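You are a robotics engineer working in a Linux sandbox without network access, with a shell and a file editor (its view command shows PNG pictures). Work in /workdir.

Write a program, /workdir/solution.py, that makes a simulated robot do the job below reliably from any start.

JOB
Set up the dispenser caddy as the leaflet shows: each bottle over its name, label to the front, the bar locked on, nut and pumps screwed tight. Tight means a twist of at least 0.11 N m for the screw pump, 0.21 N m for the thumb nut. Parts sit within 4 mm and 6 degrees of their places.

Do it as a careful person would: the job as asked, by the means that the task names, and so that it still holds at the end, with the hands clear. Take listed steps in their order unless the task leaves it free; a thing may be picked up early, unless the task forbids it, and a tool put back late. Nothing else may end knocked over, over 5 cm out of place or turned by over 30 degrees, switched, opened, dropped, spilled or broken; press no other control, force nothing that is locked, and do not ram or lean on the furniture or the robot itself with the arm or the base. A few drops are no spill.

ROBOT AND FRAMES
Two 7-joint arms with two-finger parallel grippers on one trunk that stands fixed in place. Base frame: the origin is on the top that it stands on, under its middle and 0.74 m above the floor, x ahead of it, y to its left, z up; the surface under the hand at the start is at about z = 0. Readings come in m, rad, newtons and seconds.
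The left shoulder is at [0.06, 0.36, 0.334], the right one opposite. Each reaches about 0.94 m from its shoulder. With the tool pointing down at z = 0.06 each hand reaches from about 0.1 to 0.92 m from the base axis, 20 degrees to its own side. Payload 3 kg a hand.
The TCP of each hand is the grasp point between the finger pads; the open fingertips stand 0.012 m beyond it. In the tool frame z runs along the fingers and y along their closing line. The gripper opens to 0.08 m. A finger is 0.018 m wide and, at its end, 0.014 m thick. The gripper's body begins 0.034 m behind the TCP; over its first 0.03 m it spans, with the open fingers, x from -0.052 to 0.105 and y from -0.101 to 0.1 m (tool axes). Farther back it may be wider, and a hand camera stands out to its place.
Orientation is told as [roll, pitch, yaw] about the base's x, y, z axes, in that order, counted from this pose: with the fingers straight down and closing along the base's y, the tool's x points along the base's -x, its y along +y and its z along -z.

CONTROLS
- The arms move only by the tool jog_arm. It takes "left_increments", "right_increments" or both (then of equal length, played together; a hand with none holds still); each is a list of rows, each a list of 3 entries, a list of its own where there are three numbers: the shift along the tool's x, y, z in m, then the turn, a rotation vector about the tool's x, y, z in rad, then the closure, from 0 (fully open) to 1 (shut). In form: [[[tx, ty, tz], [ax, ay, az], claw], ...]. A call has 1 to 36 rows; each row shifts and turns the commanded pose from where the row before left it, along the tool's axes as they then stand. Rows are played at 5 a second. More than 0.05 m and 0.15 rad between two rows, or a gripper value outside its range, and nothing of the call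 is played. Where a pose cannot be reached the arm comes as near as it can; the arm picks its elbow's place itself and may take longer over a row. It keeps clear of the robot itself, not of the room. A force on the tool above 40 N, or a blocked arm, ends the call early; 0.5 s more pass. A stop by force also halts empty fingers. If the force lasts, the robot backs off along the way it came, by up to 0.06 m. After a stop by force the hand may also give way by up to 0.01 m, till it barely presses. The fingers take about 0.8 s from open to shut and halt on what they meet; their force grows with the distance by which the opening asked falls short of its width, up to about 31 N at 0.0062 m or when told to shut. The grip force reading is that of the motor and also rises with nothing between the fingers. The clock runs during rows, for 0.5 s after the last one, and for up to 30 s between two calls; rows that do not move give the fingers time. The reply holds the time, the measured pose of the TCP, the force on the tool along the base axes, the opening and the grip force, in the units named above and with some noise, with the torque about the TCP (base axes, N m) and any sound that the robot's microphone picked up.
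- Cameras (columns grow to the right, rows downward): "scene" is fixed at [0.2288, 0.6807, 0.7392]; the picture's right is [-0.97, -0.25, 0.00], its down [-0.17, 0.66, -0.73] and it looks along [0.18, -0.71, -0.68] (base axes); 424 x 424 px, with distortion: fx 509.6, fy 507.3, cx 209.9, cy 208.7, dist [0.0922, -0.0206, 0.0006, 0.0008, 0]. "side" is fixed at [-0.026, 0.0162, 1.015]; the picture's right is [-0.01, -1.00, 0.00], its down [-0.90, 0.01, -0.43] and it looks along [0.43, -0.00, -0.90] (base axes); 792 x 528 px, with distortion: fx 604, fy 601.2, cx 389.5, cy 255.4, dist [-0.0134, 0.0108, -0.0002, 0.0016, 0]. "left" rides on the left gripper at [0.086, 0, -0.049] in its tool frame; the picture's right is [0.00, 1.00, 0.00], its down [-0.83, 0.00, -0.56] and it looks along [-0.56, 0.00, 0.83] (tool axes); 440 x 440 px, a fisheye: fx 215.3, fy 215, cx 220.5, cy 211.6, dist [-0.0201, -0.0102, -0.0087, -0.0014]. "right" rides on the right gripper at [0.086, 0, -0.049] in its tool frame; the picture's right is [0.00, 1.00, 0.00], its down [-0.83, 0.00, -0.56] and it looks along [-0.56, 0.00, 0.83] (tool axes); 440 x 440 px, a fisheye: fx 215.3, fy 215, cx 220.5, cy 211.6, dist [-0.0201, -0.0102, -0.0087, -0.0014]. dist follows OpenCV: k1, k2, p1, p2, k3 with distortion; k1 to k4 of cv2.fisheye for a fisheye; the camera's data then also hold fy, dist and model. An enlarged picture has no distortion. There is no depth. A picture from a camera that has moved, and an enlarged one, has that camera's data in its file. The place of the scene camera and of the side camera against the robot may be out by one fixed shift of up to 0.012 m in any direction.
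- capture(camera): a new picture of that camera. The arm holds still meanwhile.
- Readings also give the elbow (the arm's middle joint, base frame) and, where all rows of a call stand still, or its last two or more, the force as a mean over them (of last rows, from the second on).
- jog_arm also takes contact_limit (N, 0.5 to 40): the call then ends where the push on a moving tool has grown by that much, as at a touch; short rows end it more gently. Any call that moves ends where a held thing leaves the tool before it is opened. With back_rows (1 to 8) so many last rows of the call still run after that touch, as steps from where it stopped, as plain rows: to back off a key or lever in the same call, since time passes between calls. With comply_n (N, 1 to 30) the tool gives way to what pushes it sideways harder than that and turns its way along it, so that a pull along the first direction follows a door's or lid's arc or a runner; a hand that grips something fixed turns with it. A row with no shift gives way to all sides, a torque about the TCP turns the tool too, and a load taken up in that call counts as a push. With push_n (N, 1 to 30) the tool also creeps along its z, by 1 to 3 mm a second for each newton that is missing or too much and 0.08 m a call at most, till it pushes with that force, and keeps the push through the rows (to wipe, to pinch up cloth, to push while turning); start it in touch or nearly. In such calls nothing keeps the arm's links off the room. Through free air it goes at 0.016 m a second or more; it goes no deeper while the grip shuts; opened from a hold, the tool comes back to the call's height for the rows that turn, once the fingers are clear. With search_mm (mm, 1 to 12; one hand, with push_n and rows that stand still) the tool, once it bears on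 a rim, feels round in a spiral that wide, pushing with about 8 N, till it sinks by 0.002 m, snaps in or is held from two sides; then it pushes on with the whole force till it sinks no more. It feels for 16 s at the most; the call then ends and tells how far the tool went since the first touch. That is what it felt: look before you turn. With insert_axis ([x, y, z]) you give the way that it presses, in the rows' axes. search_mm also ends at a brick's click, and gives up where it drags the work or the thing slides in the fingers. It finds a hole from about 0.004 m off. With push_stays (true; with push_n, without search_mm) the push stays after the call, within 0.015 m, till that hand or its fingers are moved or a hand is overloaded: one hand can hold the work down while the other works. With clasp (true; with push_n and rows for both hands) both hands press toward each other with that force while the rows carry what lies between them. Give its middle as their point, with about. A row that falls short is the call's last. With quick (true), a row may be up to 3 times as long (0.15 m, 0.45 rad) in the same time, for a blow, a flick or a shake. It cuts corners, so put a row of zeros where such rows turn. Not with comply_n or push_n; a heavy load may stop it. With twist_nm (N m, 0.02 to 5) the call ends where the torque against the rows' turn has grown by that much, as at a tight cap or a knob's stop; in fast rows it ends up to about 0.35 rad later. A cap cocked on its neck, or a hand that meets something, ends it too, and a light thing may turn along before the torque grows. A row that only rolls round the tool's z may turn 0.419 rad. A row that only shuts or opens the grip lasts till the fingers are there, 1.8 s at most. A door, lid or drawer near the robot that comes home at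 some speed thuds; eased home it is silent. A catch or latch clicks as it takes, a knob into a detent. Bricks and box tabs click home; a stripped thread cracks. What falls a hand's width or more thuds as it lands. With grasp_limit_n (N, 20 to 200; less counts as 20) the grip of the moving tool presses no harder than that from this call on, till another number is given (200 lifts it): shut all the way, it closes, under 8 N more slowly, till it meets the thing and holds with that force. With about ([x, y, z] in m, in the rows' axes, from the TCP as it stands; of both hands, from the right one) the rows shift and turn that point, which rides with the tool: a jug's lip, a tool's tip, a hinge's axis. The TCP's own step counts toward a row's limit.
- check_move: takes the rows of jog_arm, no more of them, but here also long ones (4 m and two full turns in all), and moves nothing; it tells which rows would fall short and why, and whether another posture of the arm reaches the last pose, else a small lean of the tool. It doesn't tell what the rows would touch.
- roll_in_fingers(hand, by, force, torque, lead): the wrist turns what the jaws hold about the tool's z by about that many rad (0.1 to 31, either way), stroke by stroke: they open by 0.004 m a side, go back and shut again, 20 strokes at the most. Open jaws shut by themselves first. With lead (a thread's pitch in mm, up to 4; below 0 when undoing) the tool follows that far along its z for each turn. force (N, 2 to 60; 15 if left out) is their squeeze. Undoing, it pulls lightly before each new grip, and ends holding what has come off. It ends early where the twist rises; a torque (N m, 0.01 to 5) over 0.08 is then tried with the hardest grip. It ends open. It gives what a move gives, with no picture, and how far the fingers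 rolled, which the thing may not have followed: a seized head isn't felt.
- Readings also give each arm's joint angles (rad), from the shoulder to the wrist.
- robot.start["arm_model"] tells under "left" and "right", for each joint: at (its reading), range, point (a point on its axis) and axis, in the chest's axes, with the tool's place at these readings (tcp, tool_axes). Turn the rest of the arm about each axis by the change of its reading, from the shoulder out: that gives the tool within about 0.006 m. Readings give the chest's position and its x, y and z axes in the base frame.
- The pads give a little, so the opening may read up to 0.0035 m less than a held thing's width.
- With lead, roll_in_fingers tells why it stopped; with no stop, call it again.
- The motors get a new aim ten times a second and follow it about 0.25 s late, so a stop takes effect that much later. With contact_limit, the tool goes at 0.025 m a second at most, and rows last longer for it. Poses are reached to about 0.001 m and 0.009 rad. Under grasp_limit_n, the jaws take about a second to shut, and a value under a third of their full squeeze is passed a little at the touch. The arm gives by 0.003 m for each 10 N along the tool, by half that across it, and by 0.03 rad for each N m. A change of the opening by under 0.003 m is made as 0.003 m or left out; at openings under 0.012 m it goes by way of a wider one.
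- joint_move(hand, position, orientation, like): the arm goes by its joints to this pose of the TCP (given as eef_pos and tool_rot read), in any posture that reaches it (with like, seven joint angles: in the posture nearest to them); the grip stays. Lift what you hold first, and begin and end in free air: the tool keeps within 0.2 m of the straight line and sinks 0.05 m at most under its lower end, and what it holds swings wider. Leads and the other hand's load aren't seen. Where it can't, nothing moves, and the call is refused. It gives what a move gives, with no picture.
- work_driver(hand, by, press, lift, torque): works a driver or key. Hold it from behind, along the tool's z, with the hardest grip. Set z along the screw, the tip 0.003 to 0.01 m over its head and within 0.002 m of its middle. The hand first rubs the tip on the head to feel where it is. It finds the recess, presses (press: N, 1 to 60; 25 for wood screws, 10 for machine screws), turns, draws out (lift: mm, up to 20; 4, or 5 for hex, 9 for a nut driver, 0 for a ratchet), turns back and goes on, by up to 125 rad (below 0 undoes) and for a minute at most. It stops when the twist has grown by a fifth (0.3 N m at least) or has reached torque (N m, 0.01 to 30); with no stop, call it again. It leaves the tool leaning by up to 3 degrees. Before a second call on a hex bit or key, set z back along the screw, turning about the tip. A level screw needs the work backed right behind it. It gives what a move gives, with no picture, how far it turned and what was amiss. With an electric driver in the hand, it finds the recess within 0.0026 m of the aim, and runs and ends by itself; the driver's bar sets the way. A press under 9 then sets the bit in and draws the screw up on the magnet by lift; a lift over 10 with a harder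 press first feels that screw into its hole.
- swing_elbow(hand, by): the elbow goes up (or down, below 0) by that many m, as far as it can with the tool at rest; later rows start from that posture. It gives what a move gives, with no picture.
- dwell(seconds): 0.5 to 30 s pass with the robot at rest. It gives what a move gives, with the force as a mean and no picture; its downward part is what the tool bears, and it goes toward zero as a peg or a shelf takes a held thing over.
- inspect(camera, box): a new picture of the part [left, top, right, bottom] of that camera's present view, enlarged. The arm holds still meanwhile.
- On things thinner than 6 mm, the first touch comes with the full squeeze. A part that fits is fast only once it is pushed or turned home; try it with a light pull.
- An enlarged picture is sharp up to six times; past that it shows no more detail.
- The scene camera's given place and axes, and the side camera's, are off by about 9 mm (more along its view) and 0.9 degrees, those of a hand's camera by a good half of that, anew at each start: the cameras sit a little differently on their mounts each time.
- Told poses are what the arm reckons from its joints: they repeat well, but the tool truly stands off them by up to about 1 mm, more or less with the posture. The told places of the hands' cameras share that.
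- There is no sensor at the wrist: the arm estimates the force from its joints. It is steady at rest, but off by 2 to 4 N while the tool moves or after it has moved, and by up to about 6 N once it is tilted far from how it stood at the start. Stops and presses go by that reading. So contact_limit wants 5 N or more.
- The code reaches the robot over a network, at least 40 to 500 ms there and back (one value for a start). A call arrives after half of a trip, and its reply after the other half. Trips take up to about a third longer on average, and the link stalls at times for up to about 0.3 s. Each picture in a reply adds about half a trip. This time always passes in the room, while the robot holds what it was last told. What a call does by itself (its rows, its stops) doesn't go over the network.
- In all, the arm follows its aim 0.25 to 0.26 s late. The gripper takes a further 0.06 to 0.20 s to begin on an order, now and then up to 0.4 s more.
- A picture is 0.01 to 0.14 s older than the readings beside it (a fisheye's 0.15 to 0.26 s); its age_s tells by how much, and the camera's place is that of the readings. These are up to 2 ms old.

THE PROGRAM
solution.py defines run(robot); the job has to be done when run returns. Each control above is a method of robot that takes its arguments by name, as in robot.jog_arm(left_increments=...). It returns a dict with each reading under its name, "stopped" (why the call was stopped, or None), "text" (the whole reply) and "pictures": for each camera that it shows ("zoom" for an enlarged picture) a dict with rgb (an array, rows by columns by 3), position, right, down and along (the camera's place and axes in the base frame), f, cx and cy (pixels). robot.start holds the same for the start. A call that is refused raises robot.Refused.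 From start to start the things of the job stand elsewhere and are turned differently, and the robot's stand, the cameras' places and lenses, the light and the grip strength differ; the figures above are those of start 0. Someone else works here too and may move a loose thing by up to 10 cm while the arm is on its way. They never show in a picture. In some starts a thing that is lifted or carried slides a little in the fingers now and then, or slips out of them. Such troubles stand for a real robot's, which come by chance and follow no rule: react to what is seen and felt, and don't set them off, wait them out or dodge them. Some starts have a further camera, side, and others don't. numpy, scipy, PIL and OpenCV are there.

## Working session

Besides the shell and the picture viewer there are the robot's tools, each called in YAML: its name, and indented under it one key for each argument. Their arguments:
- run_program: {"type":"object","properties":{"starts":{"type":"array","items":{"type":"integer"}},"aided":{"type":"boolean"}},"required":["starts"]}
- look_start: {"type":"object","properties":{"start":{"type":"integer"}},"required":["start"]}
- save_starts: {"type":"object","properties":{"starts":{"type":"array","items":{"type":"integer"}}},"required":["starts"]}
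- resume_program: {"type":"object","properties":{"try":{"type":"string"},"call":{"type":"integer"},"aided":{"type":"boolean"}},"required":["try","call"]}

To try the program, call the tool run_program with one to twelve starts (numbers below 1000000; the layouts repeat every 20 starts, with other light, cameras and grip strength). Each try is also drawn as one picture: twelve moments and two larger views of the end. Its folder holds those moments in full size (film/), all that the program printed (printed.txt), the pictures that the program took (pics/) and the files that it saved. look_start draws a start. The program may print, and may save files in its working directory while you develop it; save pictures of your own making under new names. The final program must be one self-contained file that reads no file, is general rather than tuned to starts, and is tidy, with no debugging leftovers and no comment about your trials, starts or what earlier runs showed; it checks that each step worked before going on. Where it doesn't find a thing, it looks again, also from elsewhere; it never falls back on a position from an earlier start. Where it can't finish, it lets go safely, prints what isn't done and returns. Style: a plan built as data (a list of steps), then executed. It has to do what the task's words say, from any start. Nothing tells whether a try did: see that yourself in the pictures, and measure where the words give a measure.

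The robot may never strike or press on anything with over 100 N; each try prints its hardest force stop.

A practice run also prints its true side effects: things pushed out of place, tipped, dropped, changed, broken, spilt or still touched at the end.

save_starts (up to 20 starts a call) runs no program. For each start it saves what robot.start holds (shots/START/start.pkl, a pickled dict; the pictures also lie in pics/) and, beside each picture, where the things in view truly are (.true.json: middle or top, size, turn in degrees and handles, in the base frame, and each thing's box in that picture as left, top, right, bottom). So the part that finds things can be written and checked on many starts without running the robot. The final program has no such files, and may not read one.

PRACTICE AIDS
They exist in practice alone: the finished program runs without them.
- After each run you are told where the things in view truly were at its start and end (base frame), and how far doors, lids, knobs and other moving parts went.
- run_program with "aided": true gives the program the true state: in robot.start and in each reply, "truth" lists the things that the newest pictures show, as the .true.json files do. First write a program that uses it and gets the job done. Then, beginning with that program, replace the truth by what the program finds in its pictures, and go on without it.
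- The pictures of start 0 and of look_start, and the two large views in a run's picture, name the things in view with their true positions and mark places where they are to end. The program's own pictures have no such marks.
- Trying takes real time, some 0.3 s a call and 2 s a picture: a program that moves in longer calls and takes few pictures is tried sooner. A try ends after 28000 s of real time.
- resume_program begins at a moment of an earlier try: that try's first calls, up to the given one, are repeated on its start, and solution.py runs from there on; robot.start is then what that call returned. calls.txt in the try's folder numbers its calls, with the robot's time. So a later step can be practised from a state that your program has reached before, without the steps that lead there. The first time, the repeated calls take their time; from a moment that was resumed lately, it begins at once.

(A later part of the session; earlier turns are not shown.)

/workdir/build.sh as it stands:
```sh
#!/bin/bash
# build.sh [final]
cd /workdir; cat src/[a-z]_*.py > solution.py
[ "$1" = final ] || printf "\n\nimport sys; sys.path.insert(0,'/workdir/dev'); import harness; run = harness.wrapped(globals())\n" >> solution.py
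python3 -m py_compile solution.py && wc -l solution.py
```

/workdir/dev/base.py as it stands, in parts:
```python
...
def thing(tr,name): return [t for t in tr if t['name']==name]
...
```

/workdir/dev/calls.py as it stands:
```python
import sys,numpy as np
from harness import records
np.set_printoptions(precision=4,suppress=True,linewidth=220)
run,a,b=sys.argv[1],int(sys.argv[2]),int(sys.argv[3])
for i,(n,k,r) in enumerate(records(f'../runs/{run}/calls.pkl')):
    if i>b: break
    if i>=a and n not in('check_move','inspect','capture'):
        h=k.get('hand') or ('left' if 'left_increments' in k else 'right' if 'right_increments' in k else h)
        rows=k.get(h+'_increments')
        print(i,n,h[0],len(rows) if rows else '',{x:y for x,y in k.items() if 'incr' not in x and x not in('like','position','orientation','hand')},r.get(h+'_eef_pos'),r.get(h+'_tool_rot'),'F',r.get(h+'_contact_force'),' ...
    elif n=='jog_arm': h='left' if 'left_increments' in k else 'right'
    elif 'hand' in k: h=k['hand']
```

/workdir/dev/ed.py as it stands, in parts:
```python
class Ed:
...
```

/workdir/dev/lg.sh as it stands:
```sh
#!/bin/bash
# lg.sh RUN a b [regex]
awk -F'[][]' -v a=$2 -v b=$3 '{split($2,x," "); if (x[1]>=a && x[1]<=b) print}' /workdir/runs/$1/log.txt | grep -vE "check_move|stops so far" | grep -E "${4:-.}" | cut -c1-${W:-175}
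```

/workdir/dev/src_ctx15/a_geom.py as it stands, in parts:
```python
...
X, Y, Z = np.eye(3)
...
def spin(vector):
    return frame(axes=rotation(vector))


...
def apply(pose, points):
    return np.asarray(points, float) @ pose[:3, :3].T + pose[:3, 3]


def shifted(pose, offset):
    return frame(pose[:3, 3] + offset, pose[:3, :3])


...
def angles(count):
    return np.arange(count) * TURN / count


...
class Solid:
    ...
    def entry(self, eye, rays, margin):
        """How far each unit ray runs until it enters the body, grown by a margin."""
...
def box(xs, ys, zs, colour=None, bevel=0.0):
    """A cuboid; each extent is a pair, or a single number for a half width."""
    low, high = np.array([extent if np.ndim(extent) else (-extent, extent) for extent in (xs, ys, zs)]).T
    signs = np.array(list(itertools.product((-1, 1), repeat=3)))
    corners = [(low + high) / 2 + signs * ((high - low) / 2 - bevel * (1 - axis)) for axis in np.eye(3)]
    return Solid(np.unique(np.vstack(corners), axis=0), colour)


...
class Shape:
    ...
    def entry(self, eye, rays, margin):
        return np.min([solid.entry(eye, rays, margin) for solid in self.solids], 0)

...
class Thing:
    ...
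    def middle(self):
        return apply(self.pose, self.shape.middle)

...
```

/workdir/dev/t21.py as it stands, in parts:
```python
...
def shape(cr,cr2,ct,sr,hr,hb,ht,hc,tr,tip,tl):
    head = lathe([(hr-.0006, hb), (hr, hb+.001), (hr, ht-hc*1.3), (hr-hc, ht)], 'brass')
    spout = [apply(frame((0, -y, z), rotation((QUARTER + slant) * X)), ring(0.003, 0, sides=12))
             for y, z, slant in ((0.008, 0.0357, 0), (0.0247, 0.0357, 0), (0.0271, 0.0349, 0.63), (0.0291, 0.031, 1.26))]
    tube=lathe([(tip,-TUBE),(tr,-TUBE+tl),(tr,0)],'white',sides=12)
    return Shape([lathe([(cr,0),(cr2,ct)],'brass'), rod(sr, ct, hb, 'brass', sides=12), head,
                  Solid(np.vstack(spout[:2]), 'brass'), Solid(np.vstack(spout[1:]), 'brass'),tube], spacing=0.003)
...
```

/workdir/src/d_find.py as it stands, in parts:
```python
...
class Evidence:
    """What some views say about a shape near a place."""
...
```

```bash
cd /workdir && cat src/d_find.py; cat dev/d3.py; cat dev/d12.py; cat dev/t16.py
```

```text
# ---------------------------------------------------------- finding things


def freedom(shift, turn, axes=np.eye(3)):
    """How far a thing may be off along and about some axes; a single number counts for all three."""
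    return np.kron(np.eye(2), axes) * np.r_[np.ones(3) * shift, np.ones(3) * turn]


RESTING = freedom((0.005, 0.005, 0), (0, 0, 0.15))
LOOSE = freedom(0.005, 0.15)
SEATED = freedom((0.0007, 0.0007, 0), (0, 0, 0.02))
THREADED = freedom((0.0007, 0.0007, 0.003), (0, 0, 0.2))


@dataclass
class Scene:
    """The things that there are, and where the table ends; walls stand at its right and back."""
    members: list
    left: float = 0.85
    right: float = -0.85
    back: float = 0.78

    @property
    def things(self):
        return [thing for thing in self.members if thing.pose is not None]

    def without(self, *things):
        return replace(self, members=[thing for thing in self.members if thing not in things])

    def on_table(self, points, margin=0.0):
        x, y = points[..., 0], points[..., 1]
        return (x > margin - 0.04) & (x < self.back - margin) & (y > self.right + margin) & (y < self.left - margin)

    def touches(self, shape, pose):
        """The share of a shape's surface that is in or at other things."""
        points = apply(pose, shape.skin)
        distances = [thing.shape.distance(apply(inverse(thing.pose), points)) for thing in self.things]
        return np.mean(np.min(distances, 0) < 0.004)

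    def find_sides(self, views):
        xs, ys = np.arange(0.2, 0.45, 0.004), np.arange(-0.85, 0.85, 0.004)
        grid = np.stack(np.meshgrid(xs, ys, 0, indexing='ij'), -1)[:, :, 0]
        votes = np.zeros(grid.shape[:2])
        for view in views:
            seen = view.sees(grid.reshape(-1, 3), self.things).reshape(votes.shape)
            votes += seen * (sample(view.materials['table'], view.project(grid)) - 0.55)
        across = np.cumsum(votes.sum(0))
        self.right, self.left = ys[across.argmin()], ys[across.argmax()]


@dataclass
class Fit:
    pose: np.ndarray = None
    score: float = 0.0      # what the picture gains by the thing
    support: float = -1.0   # the same per area: from 1 down to -1, where its place is plainly empty
    match: float = 0.0      # the share of its silhouette that has the right colour
    area: float = 0.0       # about how much of it the views show
    outline: float = 0.0    # the share of its outline that lies on edges
    information: np.ndarray = None

    @property
    def merit(self):
        return (max(self.score, 0) + 1e-4 * self.good) * (0.2 + self.outline)

    @property
    def fair(self):
        """Enough to believe in a thing wherever it turns up."""
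        return self.support > 0.1 and self.match > 0.42 and self.outline > 0.33

    @property
    def present(self):
        """Enough to believe in a thing that was expected here."""
        return self.fair or self.outline > 0.38 and self.match * self.outline > 0.22

    @property
    def good(self):
        return self.support > -0.15 and self.match > 0.65 and self.outline > 0.52


class Evidence:
    """What some views say about a shape near a place."""

    def __init__(self, shape, centre, views, scene, reach=0.03):
        self.shape, self.centre, self.views, self.scene = shape, centre, views, scene
        size = 96 if shape.radius < 0.08 else 176
        self.windows = [Window(view, scene, shape.colours, centre, shape.radius + reach, size) for view in views]

    def rate(self, pose):
        score, right, area = np.sum([window.tally(self.shape, pose) for window in self.windows], 0)
        return Fit(pose, score, score / (area + 5e-5), (right + 3e-5) / (area + 5e-5), area)

    def climb(self, pose, play, rounds=14):
        """Improve a silhouette by random steps that shrink; the columns of play span the first steps."""
        random, best = np.random.default_rng(0), self.rate(pose)
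        for scale in np.geomspace(1, 0.1, rounds):
            for step in scale * random.normal(size=(16, 6)) * (random.random((16, 6)) < 0.6) @ play.T:
                trial = self.rate(nudged(best.pose, step, apply(best.pose, self.shape.middle)))
                best = trial if trial.score > best.score else best
        return best

    def bore(self, pose):
        """From -1 to 1: whether a dark bore shows in the underside of a turned shape; 0 where no view faces that."""
        votes = []
        for view in (view.detail for view in self.views if view.detail):
            points = apply(pose, np.vstack([ring(0.002, 0), ring(0.007, 0)]))
            if pose[:3, 2] @ unit(pose[:3, 3] - view.eye) > 0.3 and view.sees(points, self.scene.things).all():
                inner, outer = sample(view.smooth, view.project(points)[None]).reshape(2, -1).mean(1)
                votes.append(np.clip((outer - inner) / 0.15 - 1, -1, 1))
        return np.mean(votes or 0)

    def sharpen(self, pose, play):
        """Fit the shape by its edges."""
        thing = Thing(self.shape, pose)
        outline, information = fit_edges(thing, self.views, self.scene, play)
        if self.shape.turned:
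            thing.pose = frame(thing.pose[:3, 3], rotation(turn_onto(pose[:3, 2], thing.pose[:3, 2])) @ pose[:3, :3])
            outline += 0.15 * self.bore(thing.pose)
        return replace(self.rate(thing.pose), outline=outline, information=information)

    def settle(self, pose, play):
        """Fit the shape, which is about at a pose: by its edges alone, and by its silhouette first."""
        fits = [self.sharpen(start, play) for start in (pose, self.climb(pose, play, 8).pose)]
        return max(fits, key=lambda fit: fit.outline + 0.15 * fit.support - 8 * separation(pose, fit.pose)[0])

    def slide(self, fit):
        """A long shape fits fairly well when it is off lengthwise: see whether it fits better elsewhere on its line."""
        if self.shape.radius < 0.08 or fit.outline > 0.75 or abs(fit.pose[2, 2]) < 0.99:
            return fit
        trials = [self.rate(fit.pose @ frame(side * x * X)) for x in np.arange(0.012, 0.11, 0.012) for side in (-1, 1)]
        other = self.settle(max(trials, key=lambda trial: trial.score).pose, RESTING)
        return other if other.outline > fit.outline + 0.06 and other.score > fit.score else fit

    def follow(self, pose, plays):
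        """Fit the shape with the least of some ever wider plays that it needs."""
        def merit(fit):
            return fit.outline + 0.15 * fit.match - 8 * separation(pose, fit.pose)[0]

        best = self.sharpen(pose, plays[0])
        for play in plays[1:]:
            if best.outline < 0.75:
                wider = self.settle(pose, play)
                best = wider if merit(wider) > merit(best) + 0.05 else best
        return self.slide(best) if plays[-1] is RESTING else best


def evidence_on(item, views, scene):
    return Evidence(item.shape, item.middle, views, scene.without(item))


def best_of(item, poses, views, scene, play):
    """The fits of the most promising of some poses of an item, and of its twins."""
    known, rated, near_by = [], [], 0.01 + 0.3 * item.shape.radius
    for pose in poses:
        middle = apply(pose, item.shape.middle)
        near = [evidence for evidence in known if np.linalg.norm(evidence.centre - middle) < near_by]
        if not near and len(known) < 6:
            known.append(Evidence(item.shape, middle, views, scene, near_by + 0.025))
            near = known[-1:]
        if near:
            rated.append((near[0].rate(pose), near[0]))
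    if not rated:
        return []
    rated.sort(key=lambda pair: -pair[0].score)
    as_given = [evidence.sharpen(fit.pose, play) for fit, evidence in rated[:2]]
    for keep, rounds in ((12, 4), (3, 12)):
        rated = [(evidence.climb(fit.pose, play, rounds), evidence) for fit, evidence in rated[:keep]]
        rated.sort(key=lambda pair: -pair[0].score)
    best, evidence = rated[0]
    twins = [best.pose @ twin for twin in item.twins]
    twins = [evidence.climb(pose, play, 4) for pose in twins if lowest(item.shape, pose) > -0.008]
    fits = [evidence.settle(fit.pose, play) for fit in [best] + sorted(twins, key=lambda fit: -fit.score)[:3]]
    if play is RESTING:
        fits.append(evidence.slide(max(fits, key=lambda fit: fit.merit)))
    return as_given + fits


def locate(item, hints, views, scene):
    """The best fit of an item: as hinted by poses and their play, resting anywhere, or else in any pose at all."""
    def searches():
        yield from hints
        yield seeds(item.shape, item.rests, views, scene), RESTING
        if item.grips:
            yield seeds(item.shape, [], views, scene), LOOSE

    best = Fit()
    for poses, play in searches():
        for fit in best_of(item, poses, views, scene, play):
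            doubted = play is LOOSE and (fit.outline < best.outline + 0.05 or lowest(item.shape, fit.pose) < -0.002)
            if fit.merit > best.merit and not doubted and scene.touches(item.shape, fit.pose) < 0.85:
                best = fit
        if best.good:
            break
    if item.grips and best.pose is not None:
        middle = apply(best.pose, item.shape.middle)
        evidence = Evidence(item.shape, middle, views, scene)
        for rest in item.rests if item.shape.turned and middle[2] < 0.03 else ():
            for pose in (spin(yaw * Z) @ rest for yaw in angles(1 if abs(rest[2, 2]) > 0.99 else 16)):
                pose = shifted(pose, (middle - apply(pose, item.shape.middle)) * (1, 1, 0))
                rival = evidence.sharpen(evidence.sharpen(pose, RESTING).pose, RESTING)
                best = rival if rival.merit > best.merit else best
        free = evidence.settle(best.pose, LOOSE)
        if (free.outline > best.outline + 0.08 and lowest(item.shape, free.pose) > -0.002
                and np.dot(separation(free.pose, best.pose), (1, 0.03)) > 0.003
                and scene.touches(item.shape, free.pose)):
            return free
    return best


BLANK, LETTERED = 0.007, 0.016


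def label_faces(bottle):
    """For each face of a bottle: a grid of points where a label would be, and the way that the face looks."""
    grid = np.stack(np.meshgrid(np.arange(*LABEL[0], 0.0004), -BOTTLE_HALF, np.arange(*LABEL[1], 0.0004)), -1)[0]
    return [(apply(bottle.pose @ turn, grid), -(bottle.pose @ turn)[:3, 1]) for turn in bottle.same]


def lettering(face, view, scene):
    """How strongly a face shows level lines of print, or None where the view does not show it well."""
    grid, outward = face
    seen = view.detail.sees(grid[::4, ::4].reshape(-1, 3), scene.things)
    if seen.mean() < 0.97 or outward @ unit(view.eye - grid.mean((0, 1))) < 0.3:
        return None
    bands = np.log(sample(view.detail.rgb.mean(2), view.detail.project(grid)) + 20).mean(0)
    for _ in range(2):
        bands = bands - gaussian_filter1d(bands, 7)
    return np.abs(gaussian_filter1d(bands, 2)[6:-6]).mean()


def read_label(bottle, views, scene):
    """Turn a bottle's pose so that its front is the labelled face; returns whether that face is known."""
    patterns = []
    for face in label_faces(bottle):
        seen = [value for value in (lettering(face, view, scene) for view in views) if value is not None]
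        patterns.append(max(seen, default=(BLANK + LETTERED) / 2))
    bottle.pose = bottle.pose @ bottle.same[np.argmax(patterns)]
    return sum(value > LETTERED for value in patterns) == 1 or sum(value > BLANK for value in patterns) == 1


def calibrate(camera, item, views, scene):
    """Correct a camera's mount until its views agree on where an item stands; returns how far they still differ."""
    def unpack(values):
        return nudged(frame(), values[:6], 0 * Z), nudged(start, np.r_[values[6:8], 0, 0, 0, values[8]], start[:3, 3])

    def misfits(values):
        error, pose = unpack(values)
        return [step_between(pose, told @ error @ seen, apply(pose, item.shape.middle)) for told, seen, _ in sightings]

    def residuals(values):
        weighted = [weight @ misfit for (_, _, weight), misfit in zip(sightings, misfits(values))]
        return np.concatenate(weighted + [values[:6] / np.repeat((0.005, 0.01), 3)])

    for play in [RESTING] + [freedom(0.004, 0.02)] * 3 + [freedom(0.002, 0.015)] * 2:
        start, sightings = item.pose, []
        for view in views:
            fit = evidence_on(item, [view], scene).settle(start, play)
            doubt = np.linalg.inv(fit.information + np.eye(6)) + np.diag(np.repeat((0.0005, 0.003), 3) ** 2)
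            if play is RESTING:
                doubt += np.diag(np.repeat((0.002, 0.03), 3) ** 2)
            sightings.append((view.told, inverse(view.pose) @ fit.pose, np.linalg.inv(np.linalg.cholesky(doubt))))
        values = least_squares(residuals, np.zeros(9), x_scale=0.01, loss='soft_l1').x
        camera.error, item.pose = unpack(values)
    return max(np.linalg.norm(misfit[:3]) for misfit in misfits(values))


"""d3.py RUN STATE partname : planner diagnosis on a recorded state"""
import sys,collections; __name__='x'; exec(open('sim.py').read()); exec(open('d2.py').read().split('\n',1)[1].split('o=J.plan_pick')[0])
def load(run,N):
    n=int(run.split('start')[1])%20; rb=Fake(n); j=J(rb); rb.job=j; j.log=[]; S=pickle.load(open(f'/workdir/runs/{run}/state_{N}.pkl','rb')); A=list(j.items)
    j.rest.pose=j.rest0=S['rest']; j.scene.left,j.scene.right,j.scene.back=S['table']
    for i,p in zip(A,S['poses']): i.pose=p
    for i,o in S['fitted']: j.fit_in(A[i],o)
    return j
if sys.argv[0]=='d3.py':
    j=load(*sys.argv[1:3]); w=sys.argv[3]; part=j.pump_for(w) if w in POCKETS else getattr(j,w,None) or j.bottles[w[:-1]]
    diag(j,part)
import sys; exec(open('d3.py').read().split("if sys.argv[0]")[0])
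j=load('051_start121',779); arm=j.rig.arms['left']
start=frame((0.4668,-0.2642,0.1721),Rotation.from_euler('xyz',[0.002,0.094,2.355]).as_matrix()@DOWN)
j.rig.readings['left_eef_pos']=start[:3,3]; j.rig.readings['left_tool_rot']=[0.002,0.094,2.355]
room=Room(j.scene); print('complete',room.complete,'strain',arm.strain(start),arm.posture(start),'clear',room.clearance(arm,[start],.08),room.arm_gap(arm,start))
for goal in (PARKING['left'],CROSSING):
  for h in (0,.13,.17,.21,.26,.31,.37,.44):
    a=arm.perch(start,h,room,.08,None); b=arm.perch(goal,h,room,.08,None)
    print(h,None if a is None else a[:3,3],None if b is None else b[:3,3])
    if a is not None and b is not None:
        pa,pb=arm.posture(a),arm.posture(b); print('    ',np.array([room.clearance(arm,[arm.linkage.forward(p)[0]],.08,None,-1) for p in np.linspace(pa,pb,12)])*1e3)
  print(arm.route(start,goal,room,.08) is not None)
print(arm.route(CROSSING,PARKING['left'],room,.08) is not None)
for d in (.1,.15,.2):
  for up in (0,.05):
    a=shifted(start,d*Y+up*Z); print(d,up,arm.route(start,a,room,.08) is not None,arm.route(a,PARKING['left'],room,.08) is not None)
"""t16.py RUN STATE item[:lost] call,call ... : find an item anew on recorded views, from a recorded state"""
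import sys; sys.path.insert(0,'/workdir/dev')
import bench,t6
from bench import *
run='/workdir/runs/'+sys.argv[1]; groups=[list(map(int,a.split(','))) for a in sys.argv[4:]]; name,*lost=sys.argv[3].split(':')
V,M=views_of(run,min(map(min,groups))-6,max(map(max,groups))+2); S=pickle.load(open(f'{run}/state_{sys.argv[2]}.pkl','rb'))
for s,(e,t) in zip(('left','right'),S['cams']): M[s].error,M[s].table=e,t
g=vars(t6); P=harness.instrument(g,harness.Replay(run+'/calls.pkl',0),False,None)
if os.environ.get('DBG'): g['hook'](g,'best_of',lambda r,item,poses,*a:[print('      cand',len(poses),f's{f.support:.2f} m{f.match:.2f} o{f.outline:.2f} sc{f.score*1e4:.1f}',g['err'](item,f.pose)) for f in r])
for grp in groups:
    j=g['Job'](P); j.rest.pose=S['rest']; j.scene.left,j.scene.right,j.scene.back=S['table']
    for i,p in zip(j.all,S['poses']): i.pose=p
    for i,o in S['fitted']: j.fit_in(j.all[i],o)
    views=[max((v for v in V if v.i<=c),key=lambda v:v.i) for c in grp]
    for v in views:
        if v.truth: P.note('x',{},dict(truth=v.truth,pictures={'a':1}))
    it=j.all[int(name)] if name.isdigit() else j.bottles.get(name) or getattr(j,name)
    if lost: it.pose=None
    j.take_stock(views,[it],.001,it); print('  ->',g['err'](it))
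    if os.environ.get('PIC'): cv2.imwrite('v/a.png',grid([cv2.resize(draw(w,[t for t in j.items if t.pose is not None and t is not j.leaflet],sc=1),(440,440),interpolation=cv2.INTER_AREA) for v in views for w in (v,v.detail or v)],4))
```

```bash
cd /workdir && cat src/b_models.py
```

```text
# ------------------------------------------------------------------ models
# Each thing stands on its own z = 0; x runs along the caddy towards the post, -y is the front.

POCKETS = {'shampoo': -0.096, 'conditioner': -0.026, 'body wash': 0.044}
POST = 0.112
POCKET_FLOOR, CADDY_TOP, POST_TOP, BAR_TOP, STUD_TOP = 0.008, 0.024, 0.098, 0.104, 0.118
BAR_MIDDLE = 0.003
NUT_LOOSE, NUT_PITCH = 0.111, 0.00125
COLLAR_TIGHT, COLLAR_LOOSE, COLLAR_PITCH = 0.108, 0.114, 0.003
TUBE, TUBE_WIDTH = 0.078, 0.0048
STAND_HOLES, STAND_TOP = (-0.065, 0.0, 0.065), 0.094
LABEL = (-0.017, 0.017), (0.029, 0.066)
BOTTLE_HALF = 0.023
REST_TOP = 0.012
PUMP_ROLL = 1.17
FINGER_ROOM = 0.011
SHOULDERS = {'left': np.array([0.06, 0.36, 0.334]), 'right': np.array([0.06, -0.36, 0.334])}
CAMERA, CAMERA_SLANT = np.array([0.086, 0, -0.049]), 0.597


def square(half, z, x):
    return np.array([(x + i * half, j * half, z) for i, j in ((-1, -1), (1, -1), (1, 1), (-1, 1))])


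def caddy_shape():
    stud = lathe([(0.0039, POST_TOP), (0.0039, STUD_TOP - 0.001), (0.003, STUD_TOP)], 'brass', POST, 16)
    return Shape([box(0.13, 0.034, (0, CADDY_TOP), 'dark'), rod(0.008, CADDY_TOP, POST_TOP, 'brass', POST), stud],
                 [(square(0.0245, CADDY_TOP, x), Z) for x in POCKETS.values()])


def bottle_shape(colour):
    """The upright faces of a white bottle take on the colour of the table: they count as pale."""
    return Shape([box(BOTTLE_HALF, BOTTLE_HALF, (0, 0.090), 'pale' if colour == 'white' else colour, 0.0015),
                  lathe([(0.011, 0.090), (0.0114, 0.110), (0.0103, 0.112)], colour)], [(ring(0.0088, 0.112), Z)])


def bar_shape():
    holes = [(0.013, x - BAR_MIDDLE) for x in POCKETS.values()] + [(0.0048, POST - BAR_MIDDLE)]
    return Shape([box(0.123, 0.019, (0, 0.006), 'brass')],
                 [(ring(radius, z, x), facing) for radius, x in holes for z, facing in ((0, -Z), (0.006, Z))],
                 [ring(radius - 0.001, 0.003, x) for radius, x in holes])


def nut_shape():
    wheel = lathe([(0.014, 0.007), (0.0148, 0.008), (0.0148, 0.020), (0.014, 0.021)], 'brass')
    return Shape([wheel, rod(0.009, 0, 0.007, 'brass')], [(ring(0.0045, 0), -Z)], turned=True)


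def pump_shape():
    """Its z = 0 is the underside of the collar."""
    head = lathe([(0.0088, 0.0293), (0.0094, 0.0303), (0.0094, 0.0394), (0.0083, 0.041)], 'brass')
    tube = lathe([(0.0012, -TUBE), (TUBE_WIDTH / 2, 0.004 - TUBE), (TUBE_WIDTH / 2, 0)], 'white', sides=12)
    bend = (0.008, 0.0357, 0), (0.0247, 0.0357, 0), (0.0271, 0.0349, 0.63), (0.0291, 0.031, 1.26)
    spout = [apply(frame((0, -y, z), rotation((QUARTER + slant) * X)), ring(0.003, 0, sides=12))
             for y, z, slant in bend]
    return Shape([rod(0.0146, 0, 0.0183, 'brass'), rod(0.004, 0.0183, 0.0293, 'brass', sides=12), head,
                  Solid(np.vstack(spout[:2]), 'brass'), Solid(np.vstack(spout[1:]), 'brass'), tube], spacing=0.003)


def stand_shape():
    walls = [box(xs, 0.024, (0.008, 0.086), 'wood') for xs in ((-0.095, -0.086), (0.086, 0.095))]
    return Shape([box(0.095, 0.045, (0, 0.008), 'wood'), box(0.095, 0.024, (0.086, STAND_TOP), 'wood')] + walls,
                 [(ring(0.004, STAND_TOP, x, 12), Z) for x in STAND_HOLES])


def rest_shape():
    ends = [box(xs, 0.026, (0, 0.012), 'wood') for xs in ((-0.0745, -0.0665), (0.0665, 0.0745))]
    return Shape([box(0.0665, 0.004, (0, 0.012), 'wood')] + ends)


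def leaflet_shape():
    outline = ((-0.096, 0), (0.089, 0.265), (0.096, 0))
    return Shape([Solid([(x, y, z) for x in (-0.21, 0.21) for y, z in outline], 'print')], spacing=0.01)


@lru_cache(None)
def hand_shape(millimetres):
    """The gripper at an opening, in the tool's frame."""
    solids = [box(0.021, 0.101, (-0.055, -0.034)), box(0.032, 0.103, (-0.108, -0.048)),
              box((-0.052, -0.03), 0.03, (-0.092, -0.046)), box((0.074, 0.106), 0.015, (-0.078, -0.04)),
              box((0.03, 0.09), 0.009, (-0.13, -0.066)), rod(0.052, -0.26, -0.105, sides=12)]
    for side in (-1, 1):
        def slab(half, inner, outer, z):
            return [(x, side * (millimetres / 2000 + y), z) for x in (-half, half) for y in (inner, outer)]
        solids += [Solid(slab(0.009, 0, 0.014, 0.012) + slab(0.009, 0, 0.015, -0.007)),
                   Solid(slab(0.0095, 0.007, 0.016, -0.004) + slab(0.0105, 0.017, 0.032, -0.022)),
                   Solid(slab(0.0105, 0.011, 0.032, -0.022) + slab(0.0105, 0.011, 0.034, -0.036))]
    return Shape(solids)


def hand_at(pose, opening):
    return Thing(hand_shape(round(opening * 1000)), pose)


def limb(a, b, radius):
    return Thing(Shape([rod(radius, 0, np.linalg.norm(b - a), sides=8)]), frame(a, rotation(turn_onto(Z, b - a))))


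def robot_body():
    """The feet of both arms and the mast between them."""
    foot = Shape([rod(0.07, 0, 0.42, sides=12), box((-0.155, 0.04), 0.095, (0, 0.11))], spacing=0.012)
    mast = Shape([rod(0.055, 0, 0.04, sides=12), box((-0.04, 0.045), 0.035, (0, 0.7))], spacing=0.008)
    return [Thing(foot, frame(shoulder * (1, 1, 0))) for shoulder in SHOULDERS.values()] + [Thing(mast, frame())]


@dataclass
class Grip:
    """A point of a part at which the fingers can close on it."""
    spot: np.ndarray
    width: float
    sides: int      # from how many ways round its z they can come
    room: float = FINGER_ROOM   # how much wider they open

    @property
    def round(self):
        return self.sides > 4


@dataclass
class Pinch(Grip):
    """A grip for cramped places: the fingers close along one line of the part, and stay short of the spot."""
    line: tuple = (0, 0, 1)
    backs: tuple = (0,)


@dataclass(eq=False)
class Item(Thing):
    """A thing on the table, with what is known about finding and handling it."""
    name: str = ''
    rests: tuple = (frame(),)   # the poses in which it rests, but for their place and yaw
    twins: tuple = ()           # changes of its pose that are hard to tell from afar
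    same: tuple = (frame(),)    # changes of its pose that leave its shape as it is
    grips: tuple = ()           # the best first
    pinch: Pinch = None
    goals: tuple = ()           # the places in which it is to end
    tries: list = field(default_factory=list)   # the arms and poses with which it has been reached for

    @property
    def sides(self):
        return self.grips[0].sides if self.grips else 0

    @property
    def spot(self):
        return self.grips[0].spot if self.grips else self.shape.middle

    def grip(self, grasp):
        """The grip that goes with a grasp, a pose of the hand in the part's frame."""
        if self.pinch and abs(grasp[:3, 1] @ self.pinch.line) > 0.7:
            return self.pinch
        return min(self.grips, key=lambda grip: np.linalg.norm(apply(grasp, 0.003 * Z) - grip.spot))

    def width(self, grasp):
        return self.grip(grasp).width

    def opening(self, grasp):
        return self.width(grasp) + self.grip(grasp).room

    def drift(self, pose):
        """How far its parts are from where another pose has them."""
        return np.linalg.norm(apply(pose, self.shape.corners) - self.corners, axis=1).max()

    def tried(self, arm, hand):
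        return sum(other is arm and np.dot(separation(pose, hand), (1, 0.1)) < 0.04 for other, pose in self.tries)


def lying(shape, roll=0.0, slope=0.0):
    """The pose of a shape on the table, its z along -y."""
    pose = spin((QUARTER - slope) * X) @ spin(roll * Z)
    return shifted(pose, -lowest(shape, pose) * Z)


def overturned(shape):
    return frame(shape.high[2] * Z, rotation(HALF * X))


def make_bottle(name, colour):
    shape = bottle_shape(colour)
    grips = [Grip(z * Z, 2 * BOTTLE_HALF, 4) for z in (0.085, 0.07, 0.045, 0.02)]
    return Item(shape, name=name + ' bottle', rests=(frame(), lying(shape)), same=[spin(a * Z) for a in angles(4)],
                grips=grips + [Grip(0.103 * Z, 0.0228, 12)])


def make_bar():
    """Where there is no room beside it, the fingertips go into two of its holes."""
    shape = bar_shape()
    return Item(shape, name='bar', rests=(frame(), frame(REST_TOP * Z)), same=(frame(), overturned(shape)),
                twins=[frame(z * Z) @ spin(a * Z) for z in (0, -REST_TOP, REST_TOP) for a in (0, HALF)][1:],
                grips=[Grip(np.array([x, 0, 0.004]), 0.038, 2) for x in (0.006, -0.064, 0.075)],
                pinch=Pinch(np.array([0.006, 0, 0.0125]), 0.048, 2, 0.008, X, (0, 0.0012, 0.0025, 0.0038, 0.005)))


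def make_nut():
    shape = nut_shape()
    rests = frame(), overturned(shape), lying(shape), lying(shape, slope=-TURN / 24), lying(shape, slope=0.63)
    return Item(shape, name='nut', rests=rests, same=[spin(a * Z) for a in angles(12)],
                grips=[Grip(z * Z, 0.03, 12) for z in (0.0145, 0.0075)])


def make_pump():
    shape = pump_shape()
    grips = [Grip(z * Z, 0.0295 if z > 0 else TUBE_WIDTH, 12) for z in (0.016, 0.01, -0.03, -0.05, -0.068)]
    return Item(shape, name='pump', rests=[lying(shape, roll) for roll in (-PUMP_ROLL, PUMP_ROLL)],
                twins=[spin(a * Z) for a in angles(8)[1:]], grips=grips,
                pinch=Pinch(0.0205 * Z, 0.041, 2, backs=(0.0163,)))
```

```bash
cd /workdir/dev && ls ../runs/057_start166/state_* | tr '\n' ' '; ./lg.sh 057_start166 380 470 | cut -c1-220 | head -90
```

```text
../runs/057_start166/state_102.pkl ../runs/057_start166/state_150.pkl ../runs/057_start166/state_172.pkl ../runs/057_start166/state_218.pkl ../runs/057_start166/state_228.pkl ../runs/057_start166/state_274.pkl ../runs/057_start166/state_285.pkl ../runs/057_start166/state_328.pkl ../runs/057_start166/state_338.pkl ../runs/057_start166/state_389.pkl ../runs/057_start166/state_438.pkl ../runs/057_start166/state_467.pkl ../runs/057_start166/state_524.pkl ../runs/057_start166/state_568.pkl ../runs/057_start166/state_597.pkl ../runs/057_start166/state_626.pkl [ 389   705 1211]  locate nut v2 s0.7 m0.79 o0.79 sc10 [106.8 -73.3  21. ] y0 t180.0 err[ 0.8 -0.3 -0.5] dy117 T180
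[ 392   705 1242] PICK nut right spot[-1.8 -3.1  4. ] z[0.35 0.61 0.71] x[ 0.35  0.61 -0.71] out [ 0.  0. 40.]
[ 399   742 1250]  refit nut s0.8 m0.85 o0.74 d [-1.  -0.2  0. ] [0. 0. 0.] [105.8 -73.5  21. ] y-90 t180.0 err[-0.2 -0.5 -0.5] dy27 T180
[ 407   757 1265]    > joint_move r [0.3062, -0.1053, 0.2024] [-1.9, 0.1, 0.8] heard: thud | stopped (right hand): the held thing left the tool; the commanded pose is now the 
[ 407   759 1265] ## trouble: the nut has slipped
[ 426   787 1305]  locate nut v4 s0.8 m0.92 o0.70 sc8 [ 337.  -195.1    0. ] y0 t0.0 err[ -3.   -2.1 -10.5] dy-129 T180
[ 438   822 1344]  locate nut v2 s0.8 m0.89 o0.65 sc12 [ 339.6 -206.    19.5] y179 t105.0 err[-0.3 -2.8 -4.2] dy50 T180
[ 438   822 1353] NO PICK nut
[ 438   822 1366] NO PICK nut
[ 438   822 1391] ## trouble: there is no way to take the nut and put it down
[ 467   904 1457]  locate nut v2 s0.8 m0.88 o0.61 sc12 [ 341.9 -206.3   19.5] y-175 t105.0 err[ 1.  -3.2 -4.2] dy56 T180
[ 467   904 1466] NO PICK nut
[ 467   904 1480] NO PICK nut
```

```bash
cd /workdir && sed -n 1,278p src/a_geom.py | sed -n 130,278p
```

```text
class Solid:
    """A convex body: the hull of some corners."""

    def __init__(self, corners, colour=None):
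        self.corners, self.colour = np.array(corners, float), colour
        self.hull = ConvexHull(self.corners)
        planes = np.unique(self.hull.equations.round(6) + 0.0, axis=0)
        self.normals, self.offsets = planes[:, :3], planes[:, 3]
        self.middle = self.corners.mean(0)
        self.radius = np.linalg.norm(self.corners - self.middle, axis=1).max()

    def moved(self, pose):
        return Solid(apply(pose, self.corners), self.colour)

    def distance(self, points):
        """At most the true distance of each point; below zero inside."""
        return (self.normals @ points.T + self.offsets[:, None]).max(0)

    def entry(self, eye, rays, margin):
        """How far each unit ray runs until it enters the body, grown by a margin."""
        depth = np.full(len(rays), np.inf)
        towards = self.middle - eye
        near = np.flatnonzero(towards @ towards - (rays @ towards) ** 2 < (self.radius + 2 * abs(margin)) ** 2)
        rate = rays[near] @ self.normals.T + 1e-12
        crossing = (margin - self.normals @ eye - self.offsets) / rate
        enter = np.where(rate < 0, crossing, -np.inf).max(1)
        leave = np.where(rate > 0, crossing, np.inf).min(1)
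        depth[near] = np.where((enter < leave) & (enter > 0), enter, np.inf)
        return depth

    def edges(self):
        normals = self.hull.equations[:, :3]
        for face, (corners, neighbours) in enumerate(zip(self.hull.simplices, self.hull.neighbors)):
            for k, other in enumerate(neighbours):
                if other > face and normals[face] @ normals[other] < 0.9999:
                    yield edge_samples(*self.corners[np.delete(corners, k)], normals[face], normals[other])

    def skin(self, spacing):
        points = []
        for triangle in self.corners[self.hull.simplices]:
            count = int(np.linalg.norm(triangle - triangle[[1, 2, 0]], axis=1).max() / spacing) + 1
            i, j = np.triu_indices(count + 1)
            points.append(np.c_[i, j - i, count - j] / count @ triangle)
        points = np.vstack([self.corners] + points)
        return points[np.unique((points / spacing).round(), axis=0, return_index=True)[1]]


def box(xs, ys, zs, colour=None, bevel=0.0):
    """A cuboid; each extent is a pair, or a single number for a half width."""
    low, high = np.array([extent if np.ndim(extent) else (-extent, extent) for extent in (xs, ys, zs)]).T
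    signs = np.array(list(itertools.product((-1, 1), repeat=3)))
    corners = [(low + high) / 2 + signs * ((high - low) / 2 - bevel * (1 - axis)) for axis in np.eye(3)]
    return Solid(np.unique(np.vstack(corners), axis=0), colour)


def ring(radius, z, x=0.0, sides=24):
    return np.array([(x, 0, z) + radius * compass(angle) for angle in angles(sides)])


def lathe(profile, colour=None, x=0.0, sides=24):
    """A round body about an upright axis, from pairs of radius and height."""
    return Solid(np.vstack([ring(radius, z, x, sides) for radius, z in profile]), colour)


def rod(radius, bottom, top, colour=None, x=0.0, sides=24):
    return lathe([(radius, bottom), (radius, top)], colour, x, sides)


class Shape:
    """Solids, the rims of their openings (corners and facing, along z) and holes that one can see through.

    A turned shape looks the same from all round its z.
    """

    def __init__(self, solids, rims=(), holes=(), spacing=0.004, turned=False):
        self.solids, self.rims, self.holes, self.spacing, self.turned = solids, rims, holes, spacing, turned
        self.corners = np.vstack([solid.corners for solid in self.solids])
        self.low, self.high = self.corners.min(0), self.corners.max(0)
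        self.middle = (self.low + self.high) / 2 * Z
        self.radius = np.linalg.norm(self.corners - self.middle, axis=1).max()
        self.colours = list(dict.fromkeys(solid.colour for solid in self.solids))

    def joined(self, other, pose):
        """This shape with another fixed to it; what ends up deep inside is left out."""
        solids = [solid.moved(pose) for solid in other.solids]
        rims = [(apply(pose, corners), pose[:3, :3] @ facing) for corners, facing in other.rims]
        return Shape(self.solids + [s for s in solids if self.distance(s.middle[None]) > -0.015], [*self.rims, *rims])

    @cached_property
    def skin(self):
        points = np.vstack([solid.skin(self.spacing) for solid in self.solids])
        for corners, facing in self.rims:
            points = points[Solid(np.vstack([corners + 0.001 * facing, corners - 0.01 * facing])).distance(points) > 0]
        return points

    @cached_property
    def edge_table(self):
        rims = [edge_samples(corners[i - 1], corners[i], facing, 0 * Z)
                for corners, facing in self.rims for i in range(len(corners))]
        return np.vstack(rims + [edge for solid in self.solids for edge in solid.edges()])

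    def distance(self, points):
        return np.min([solid.distance(points) for solid in self.solids], 0)

    def entry(self, eye, rays, margin):
        return np.min([solid.entry(eye, rays, margin) for solid in self.solids], 0)

    def edges(self, eye):
        """Points and directions of the edges that an eye sees, and which of them are outlines."""
        points, along, one_face, other_face = np.split(self.edge_table, 4, axis=1)
        one, other = [np.sum((eye - points) * face, 1) > 0 for face in (one_face, other_face)]
        outline = one != other
        index = np.flatnonzero(outline | one & (np.sum(one_face * other_face, 1) < 0.85))
        depth = np.linalg.norm(points[index] - eye, axis=1)
        index = index[self.entry(eye, unit(points[index] - eye), -0.0002) > depth]
        return points[index], along[index], outline[index]


@dataclass(eq=False)
class Thing:
    shape: Shape
    pose: np.ndarray = None

    @property
    def middle(self):
        return apply(self.pose, self.shape.middle)

    @property
    def corners(self):
        return apply(self.pose, self.shape.corners)

    def entry(self, eye, rays, margin):
        return self.shape.entry(apply(inverse(self.pose), eye), rays @ self.pose[:3, :3], margin)


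def lowest(shape, pose):
    return apply(pose, shape.corners)[:, 2].min()


def unhidden(eye, points, things, margin=-0.0003):
    rays, depth = unit(points - eye), np.linalg.norm(points - eye, axis=1)
    seen = np.ones(len(points), bool)
    for thing in things:
        seen[seen] = thing.entry(eye, rays[seen], margin) > depth[seen]
    return seen
```

```bash
cd /workdir/dev && cat > /tmp/e1.py <<'EOF'
from ed import Ed
d=Ed('d')
d('''    def find_sides(self, views):''','''    def ground(self, point):
        """The height of what lies under a point."""
        return max(point[2] - min(thing.entry(point, -Z[None], 0)[0] for thing in self.things), 0)

    def find_sides(self, views):''')
d('''        evidence = Evidence(item.shape, middle, views, scene)
        for rest in item.rests if item.shape.turned and middle[2] < 0.03 else ():
            for pose in (spin(yaw * Z) @ rest for yaw in angles(1 if abs(rest[2, 2]) > 0.99 else 16)):
                pose = shifted(pose, (middle - apply(pose, item.shape.middle)) * (1, 1, 0))
''','''        evidence, ground = Evidence(item.shape, middle, views, scene), scene.ground(middle + 0.005 * Z)
        for rest in item.rests if item.shape.turned and middle[2] < 0.05 else ():
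            for pose in (spin(yaw * Z) @ rest for yaw in angles(1 if abs(rest[2, 2]) > 0.99 else 16)):
                pose = shifted(pose, (middle - apply(pose, item.shape.middle)) * (1, 1, 0) + ground * Z)
''')
b=Ed('b')
b("box(xs, 0.024, (0.008, 0.086), 'wood')","box(xs, 0.024, (0.01, 0.086), 'wood')")
b("box(0.095, 0.045, (0, 0.008), 'wood')","box(0.095, 0.045, (0, 0.01), 'wood')")
EOF
cat ed.py; PYTHONPATH=. python3 /tmp/e1.py; cd ..; ./build.sh; cd dev; ./lg.sh 057_start166 420 440 'look|capture|inspect' | cut -c1-150| head; python3 calls.py 057_start166 424 440 | cut -c1-160
```

```text
class Ed:
    def __init__(s,name): s.p='/workdir/'+(name if '/' in name else __import__('glob').glob(f'/workdir/src/{name}_*.py')[0][9:]); s.s=open(s.p).read()
    def __call__(s,a,b):
        assert a in s.s,'NOT FOUND: '+a; s.s=s.s.replace(a,b); s.save()
    def between(s,a,b,new):
        i=s.s.index(a); k=s.s.index(b,i) if b else len(s.s); s.s=s.s[:i]+new+s.s[k:]; s.save()
    def save(s): open(s.p,'w').write(s.s)
2317 solution.py
424 joint_move r  {} [0.3997, -0.1195, 0.3598] [0.0, 0.499, 0.002] F [-0.2, -1.0, -0.2] T [-0.02, -0.05, -0.07] w 0.0801 0.1 
425 dwell r  {'seconds': 0.6} [0.3998, -0.12, 0.3599] [0.002, 0.499, 0.002] F [-0.3, -1.1, 0.0] T [-0.03, -0.04, -0.09] w 0.0801 0.1 
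428 joint_move r  {} [0.4308, -0.1937, 0.2668] [0.349, 0.019, 1.176] F [-1.1, -0.2, 0.4] T [-0.22, -0.14, -0.01] w 0.0801 0.0 
429 joint_move r  {} [0.4224, -0.2808, 0.1884] [-0.002, -0.2, 2.36] F [-2.3, 0.6, 0.8] T [-0.18, -0.18, -0.11] w 0.0801 0.1 
430 dwell r  {'seconds': 0.6} [0.4225, -0.2808, 0.1885] [0.0, -0.2, 2.358] F [-1.9, 0.7, 1.1] T [-0.18, -0.16, -0.07] w 0.0801 0.1 
434 joint_move r  {} [0.3995, -0.1668, 0.1866] [-0.008, 0.079, 0.885] F [-2.1, -0.6, -0.8] T [0.06, -0.21, -0.08] w 0.0801 0.1 
435 joint_move r  {} [0.3338, -0.0478, 0.1886] [-0.002, -0.201, -0.576] F [-1.5, -1.4, -0.8] T [0.18, -0.23, -0.1] w 0.0801 0.0 
436 dwell r  {'seconds': 0.6} [0.3339, -0.0479, 0.1886] [-0.002, -0.201, -0.574] F [-1.7, -1.3, -0.8] T [0.17, -0.24, -0.09] w 0.0801 0.0 
439 dwell r  {'seconds': 1} [0.3339, -0.0479, 0.1886] [-0.002, -0.201, -0.574] F [-1.7, -1.8, -0.8] T [0.23, -0.23, -0.09] w 0.0801 0.1 
440 joint_move r  {} [0.4441, -0.2069, 0.3795] [-0.11, -0.117, -0.353] F [-1.9, 0.3, -0.3] T [-0.07, -0.2, -0.1] w 0.0801 0.0 
```

```bash
cd /workdir/dev && export OMP_NUM_THREADS=1; DBG=1 PIC=1 python3 t16.py 057_start166 438 nut 431,437 2>&1 | tail -20; cat d2.py | head -40
```

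```text
      cand 1 s0.83 m0.90 o0.65 sc12.2 [ 339.6 -206.    19.5] y-1 t105.0 err[-0.3 -2.9 -4.2] dy-130 T180
      cand 1 s0.83 m0.90 o0.59 sc12.3 [ 346.7 -205.3   19.5] y27 t105.0 err[ 2.1 -3.3 -4.2] dy-102 T180
      cand 1 s0.83 m0.90 o0.59 sc12.3 [ 346.7 -205.3   19.5] y27 t105.0 err[ 2.1 -3.3 -4.2] dy-102 T180
[   0     0    8]  locate nut v2 s0.8 m0.90 o0.70 sc13 [ 340.3 -192.    31. ] y0 t180.0 err[ 0.3  1.  -0.5] dy-129 T180
  -> [ 340.3 -192.    31. ] y0 t180.0 err[ 0.3  1.  -0.5] dy-129 T180
import sys,collections; __name__='x'; exec(open('sim.py').read())
def diag(j,part):
    room=Room(j.scene); rest=Room(j.scene.without(part)); holds=holds_on(part,part.pose,3); R=[]; ways=list(itertools.islice(ways_out(part,rest),5))
    print(part.name,part.pose[:3,3],part.pose[:3,2],part.pose[:3,0], 'gap',rest.gap(part),[[o.round(3).tolist() for o in w[1:2]] for w in ways])
    rooms={getattr(t,'name','body'):Room(Scene([t])) for t in j.scene.things}
    for arm in j.arms:
        for grp in holds:
            for c,g in grp:
                hand=part.pose@g
                if arm.strain(hand)<np.inf: R.append((hand_fits(arm,hand,part.opening(g),room),arm,g))
    print(len(R),sum(r[0]>SNUG for r in R))
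    for gap,arm,g in sorted(R,key=lambda r:-r[0])[:14]:
        hand=part.pose@g; G=sorted((round(float(min(r.gap(hand_at(backed(hand,b),part.opening(g))) for b in (0,.025,.07)))*1e3,1),n) for n,r in rooms.items())[:3]
        W=[round(float(rest.clearance(arm,along_path([shifted(hand,o) for o in [0*Z]+w],.012,1),part.width(g)))*1e3,1) for w in ways]
        print(round(gap*1e3,1),arm.side,g[:3,3].round(3).tolist(),hand[:3,2].round(2).tolist(),hand[:3,0].round(2).tolist(),G,W,arm.route(PARKING[arm.side],backed(hand),room,part.opening(g)) is not None)
o=J.plan_pick
def pp(j,part,f=1):
    if f>1: diag(j,part); raise Trouble('x')
    return o(j,part)
J.plan_pick=pp
for n in map(int,sys.argv[1:]): j=trial(n)
```

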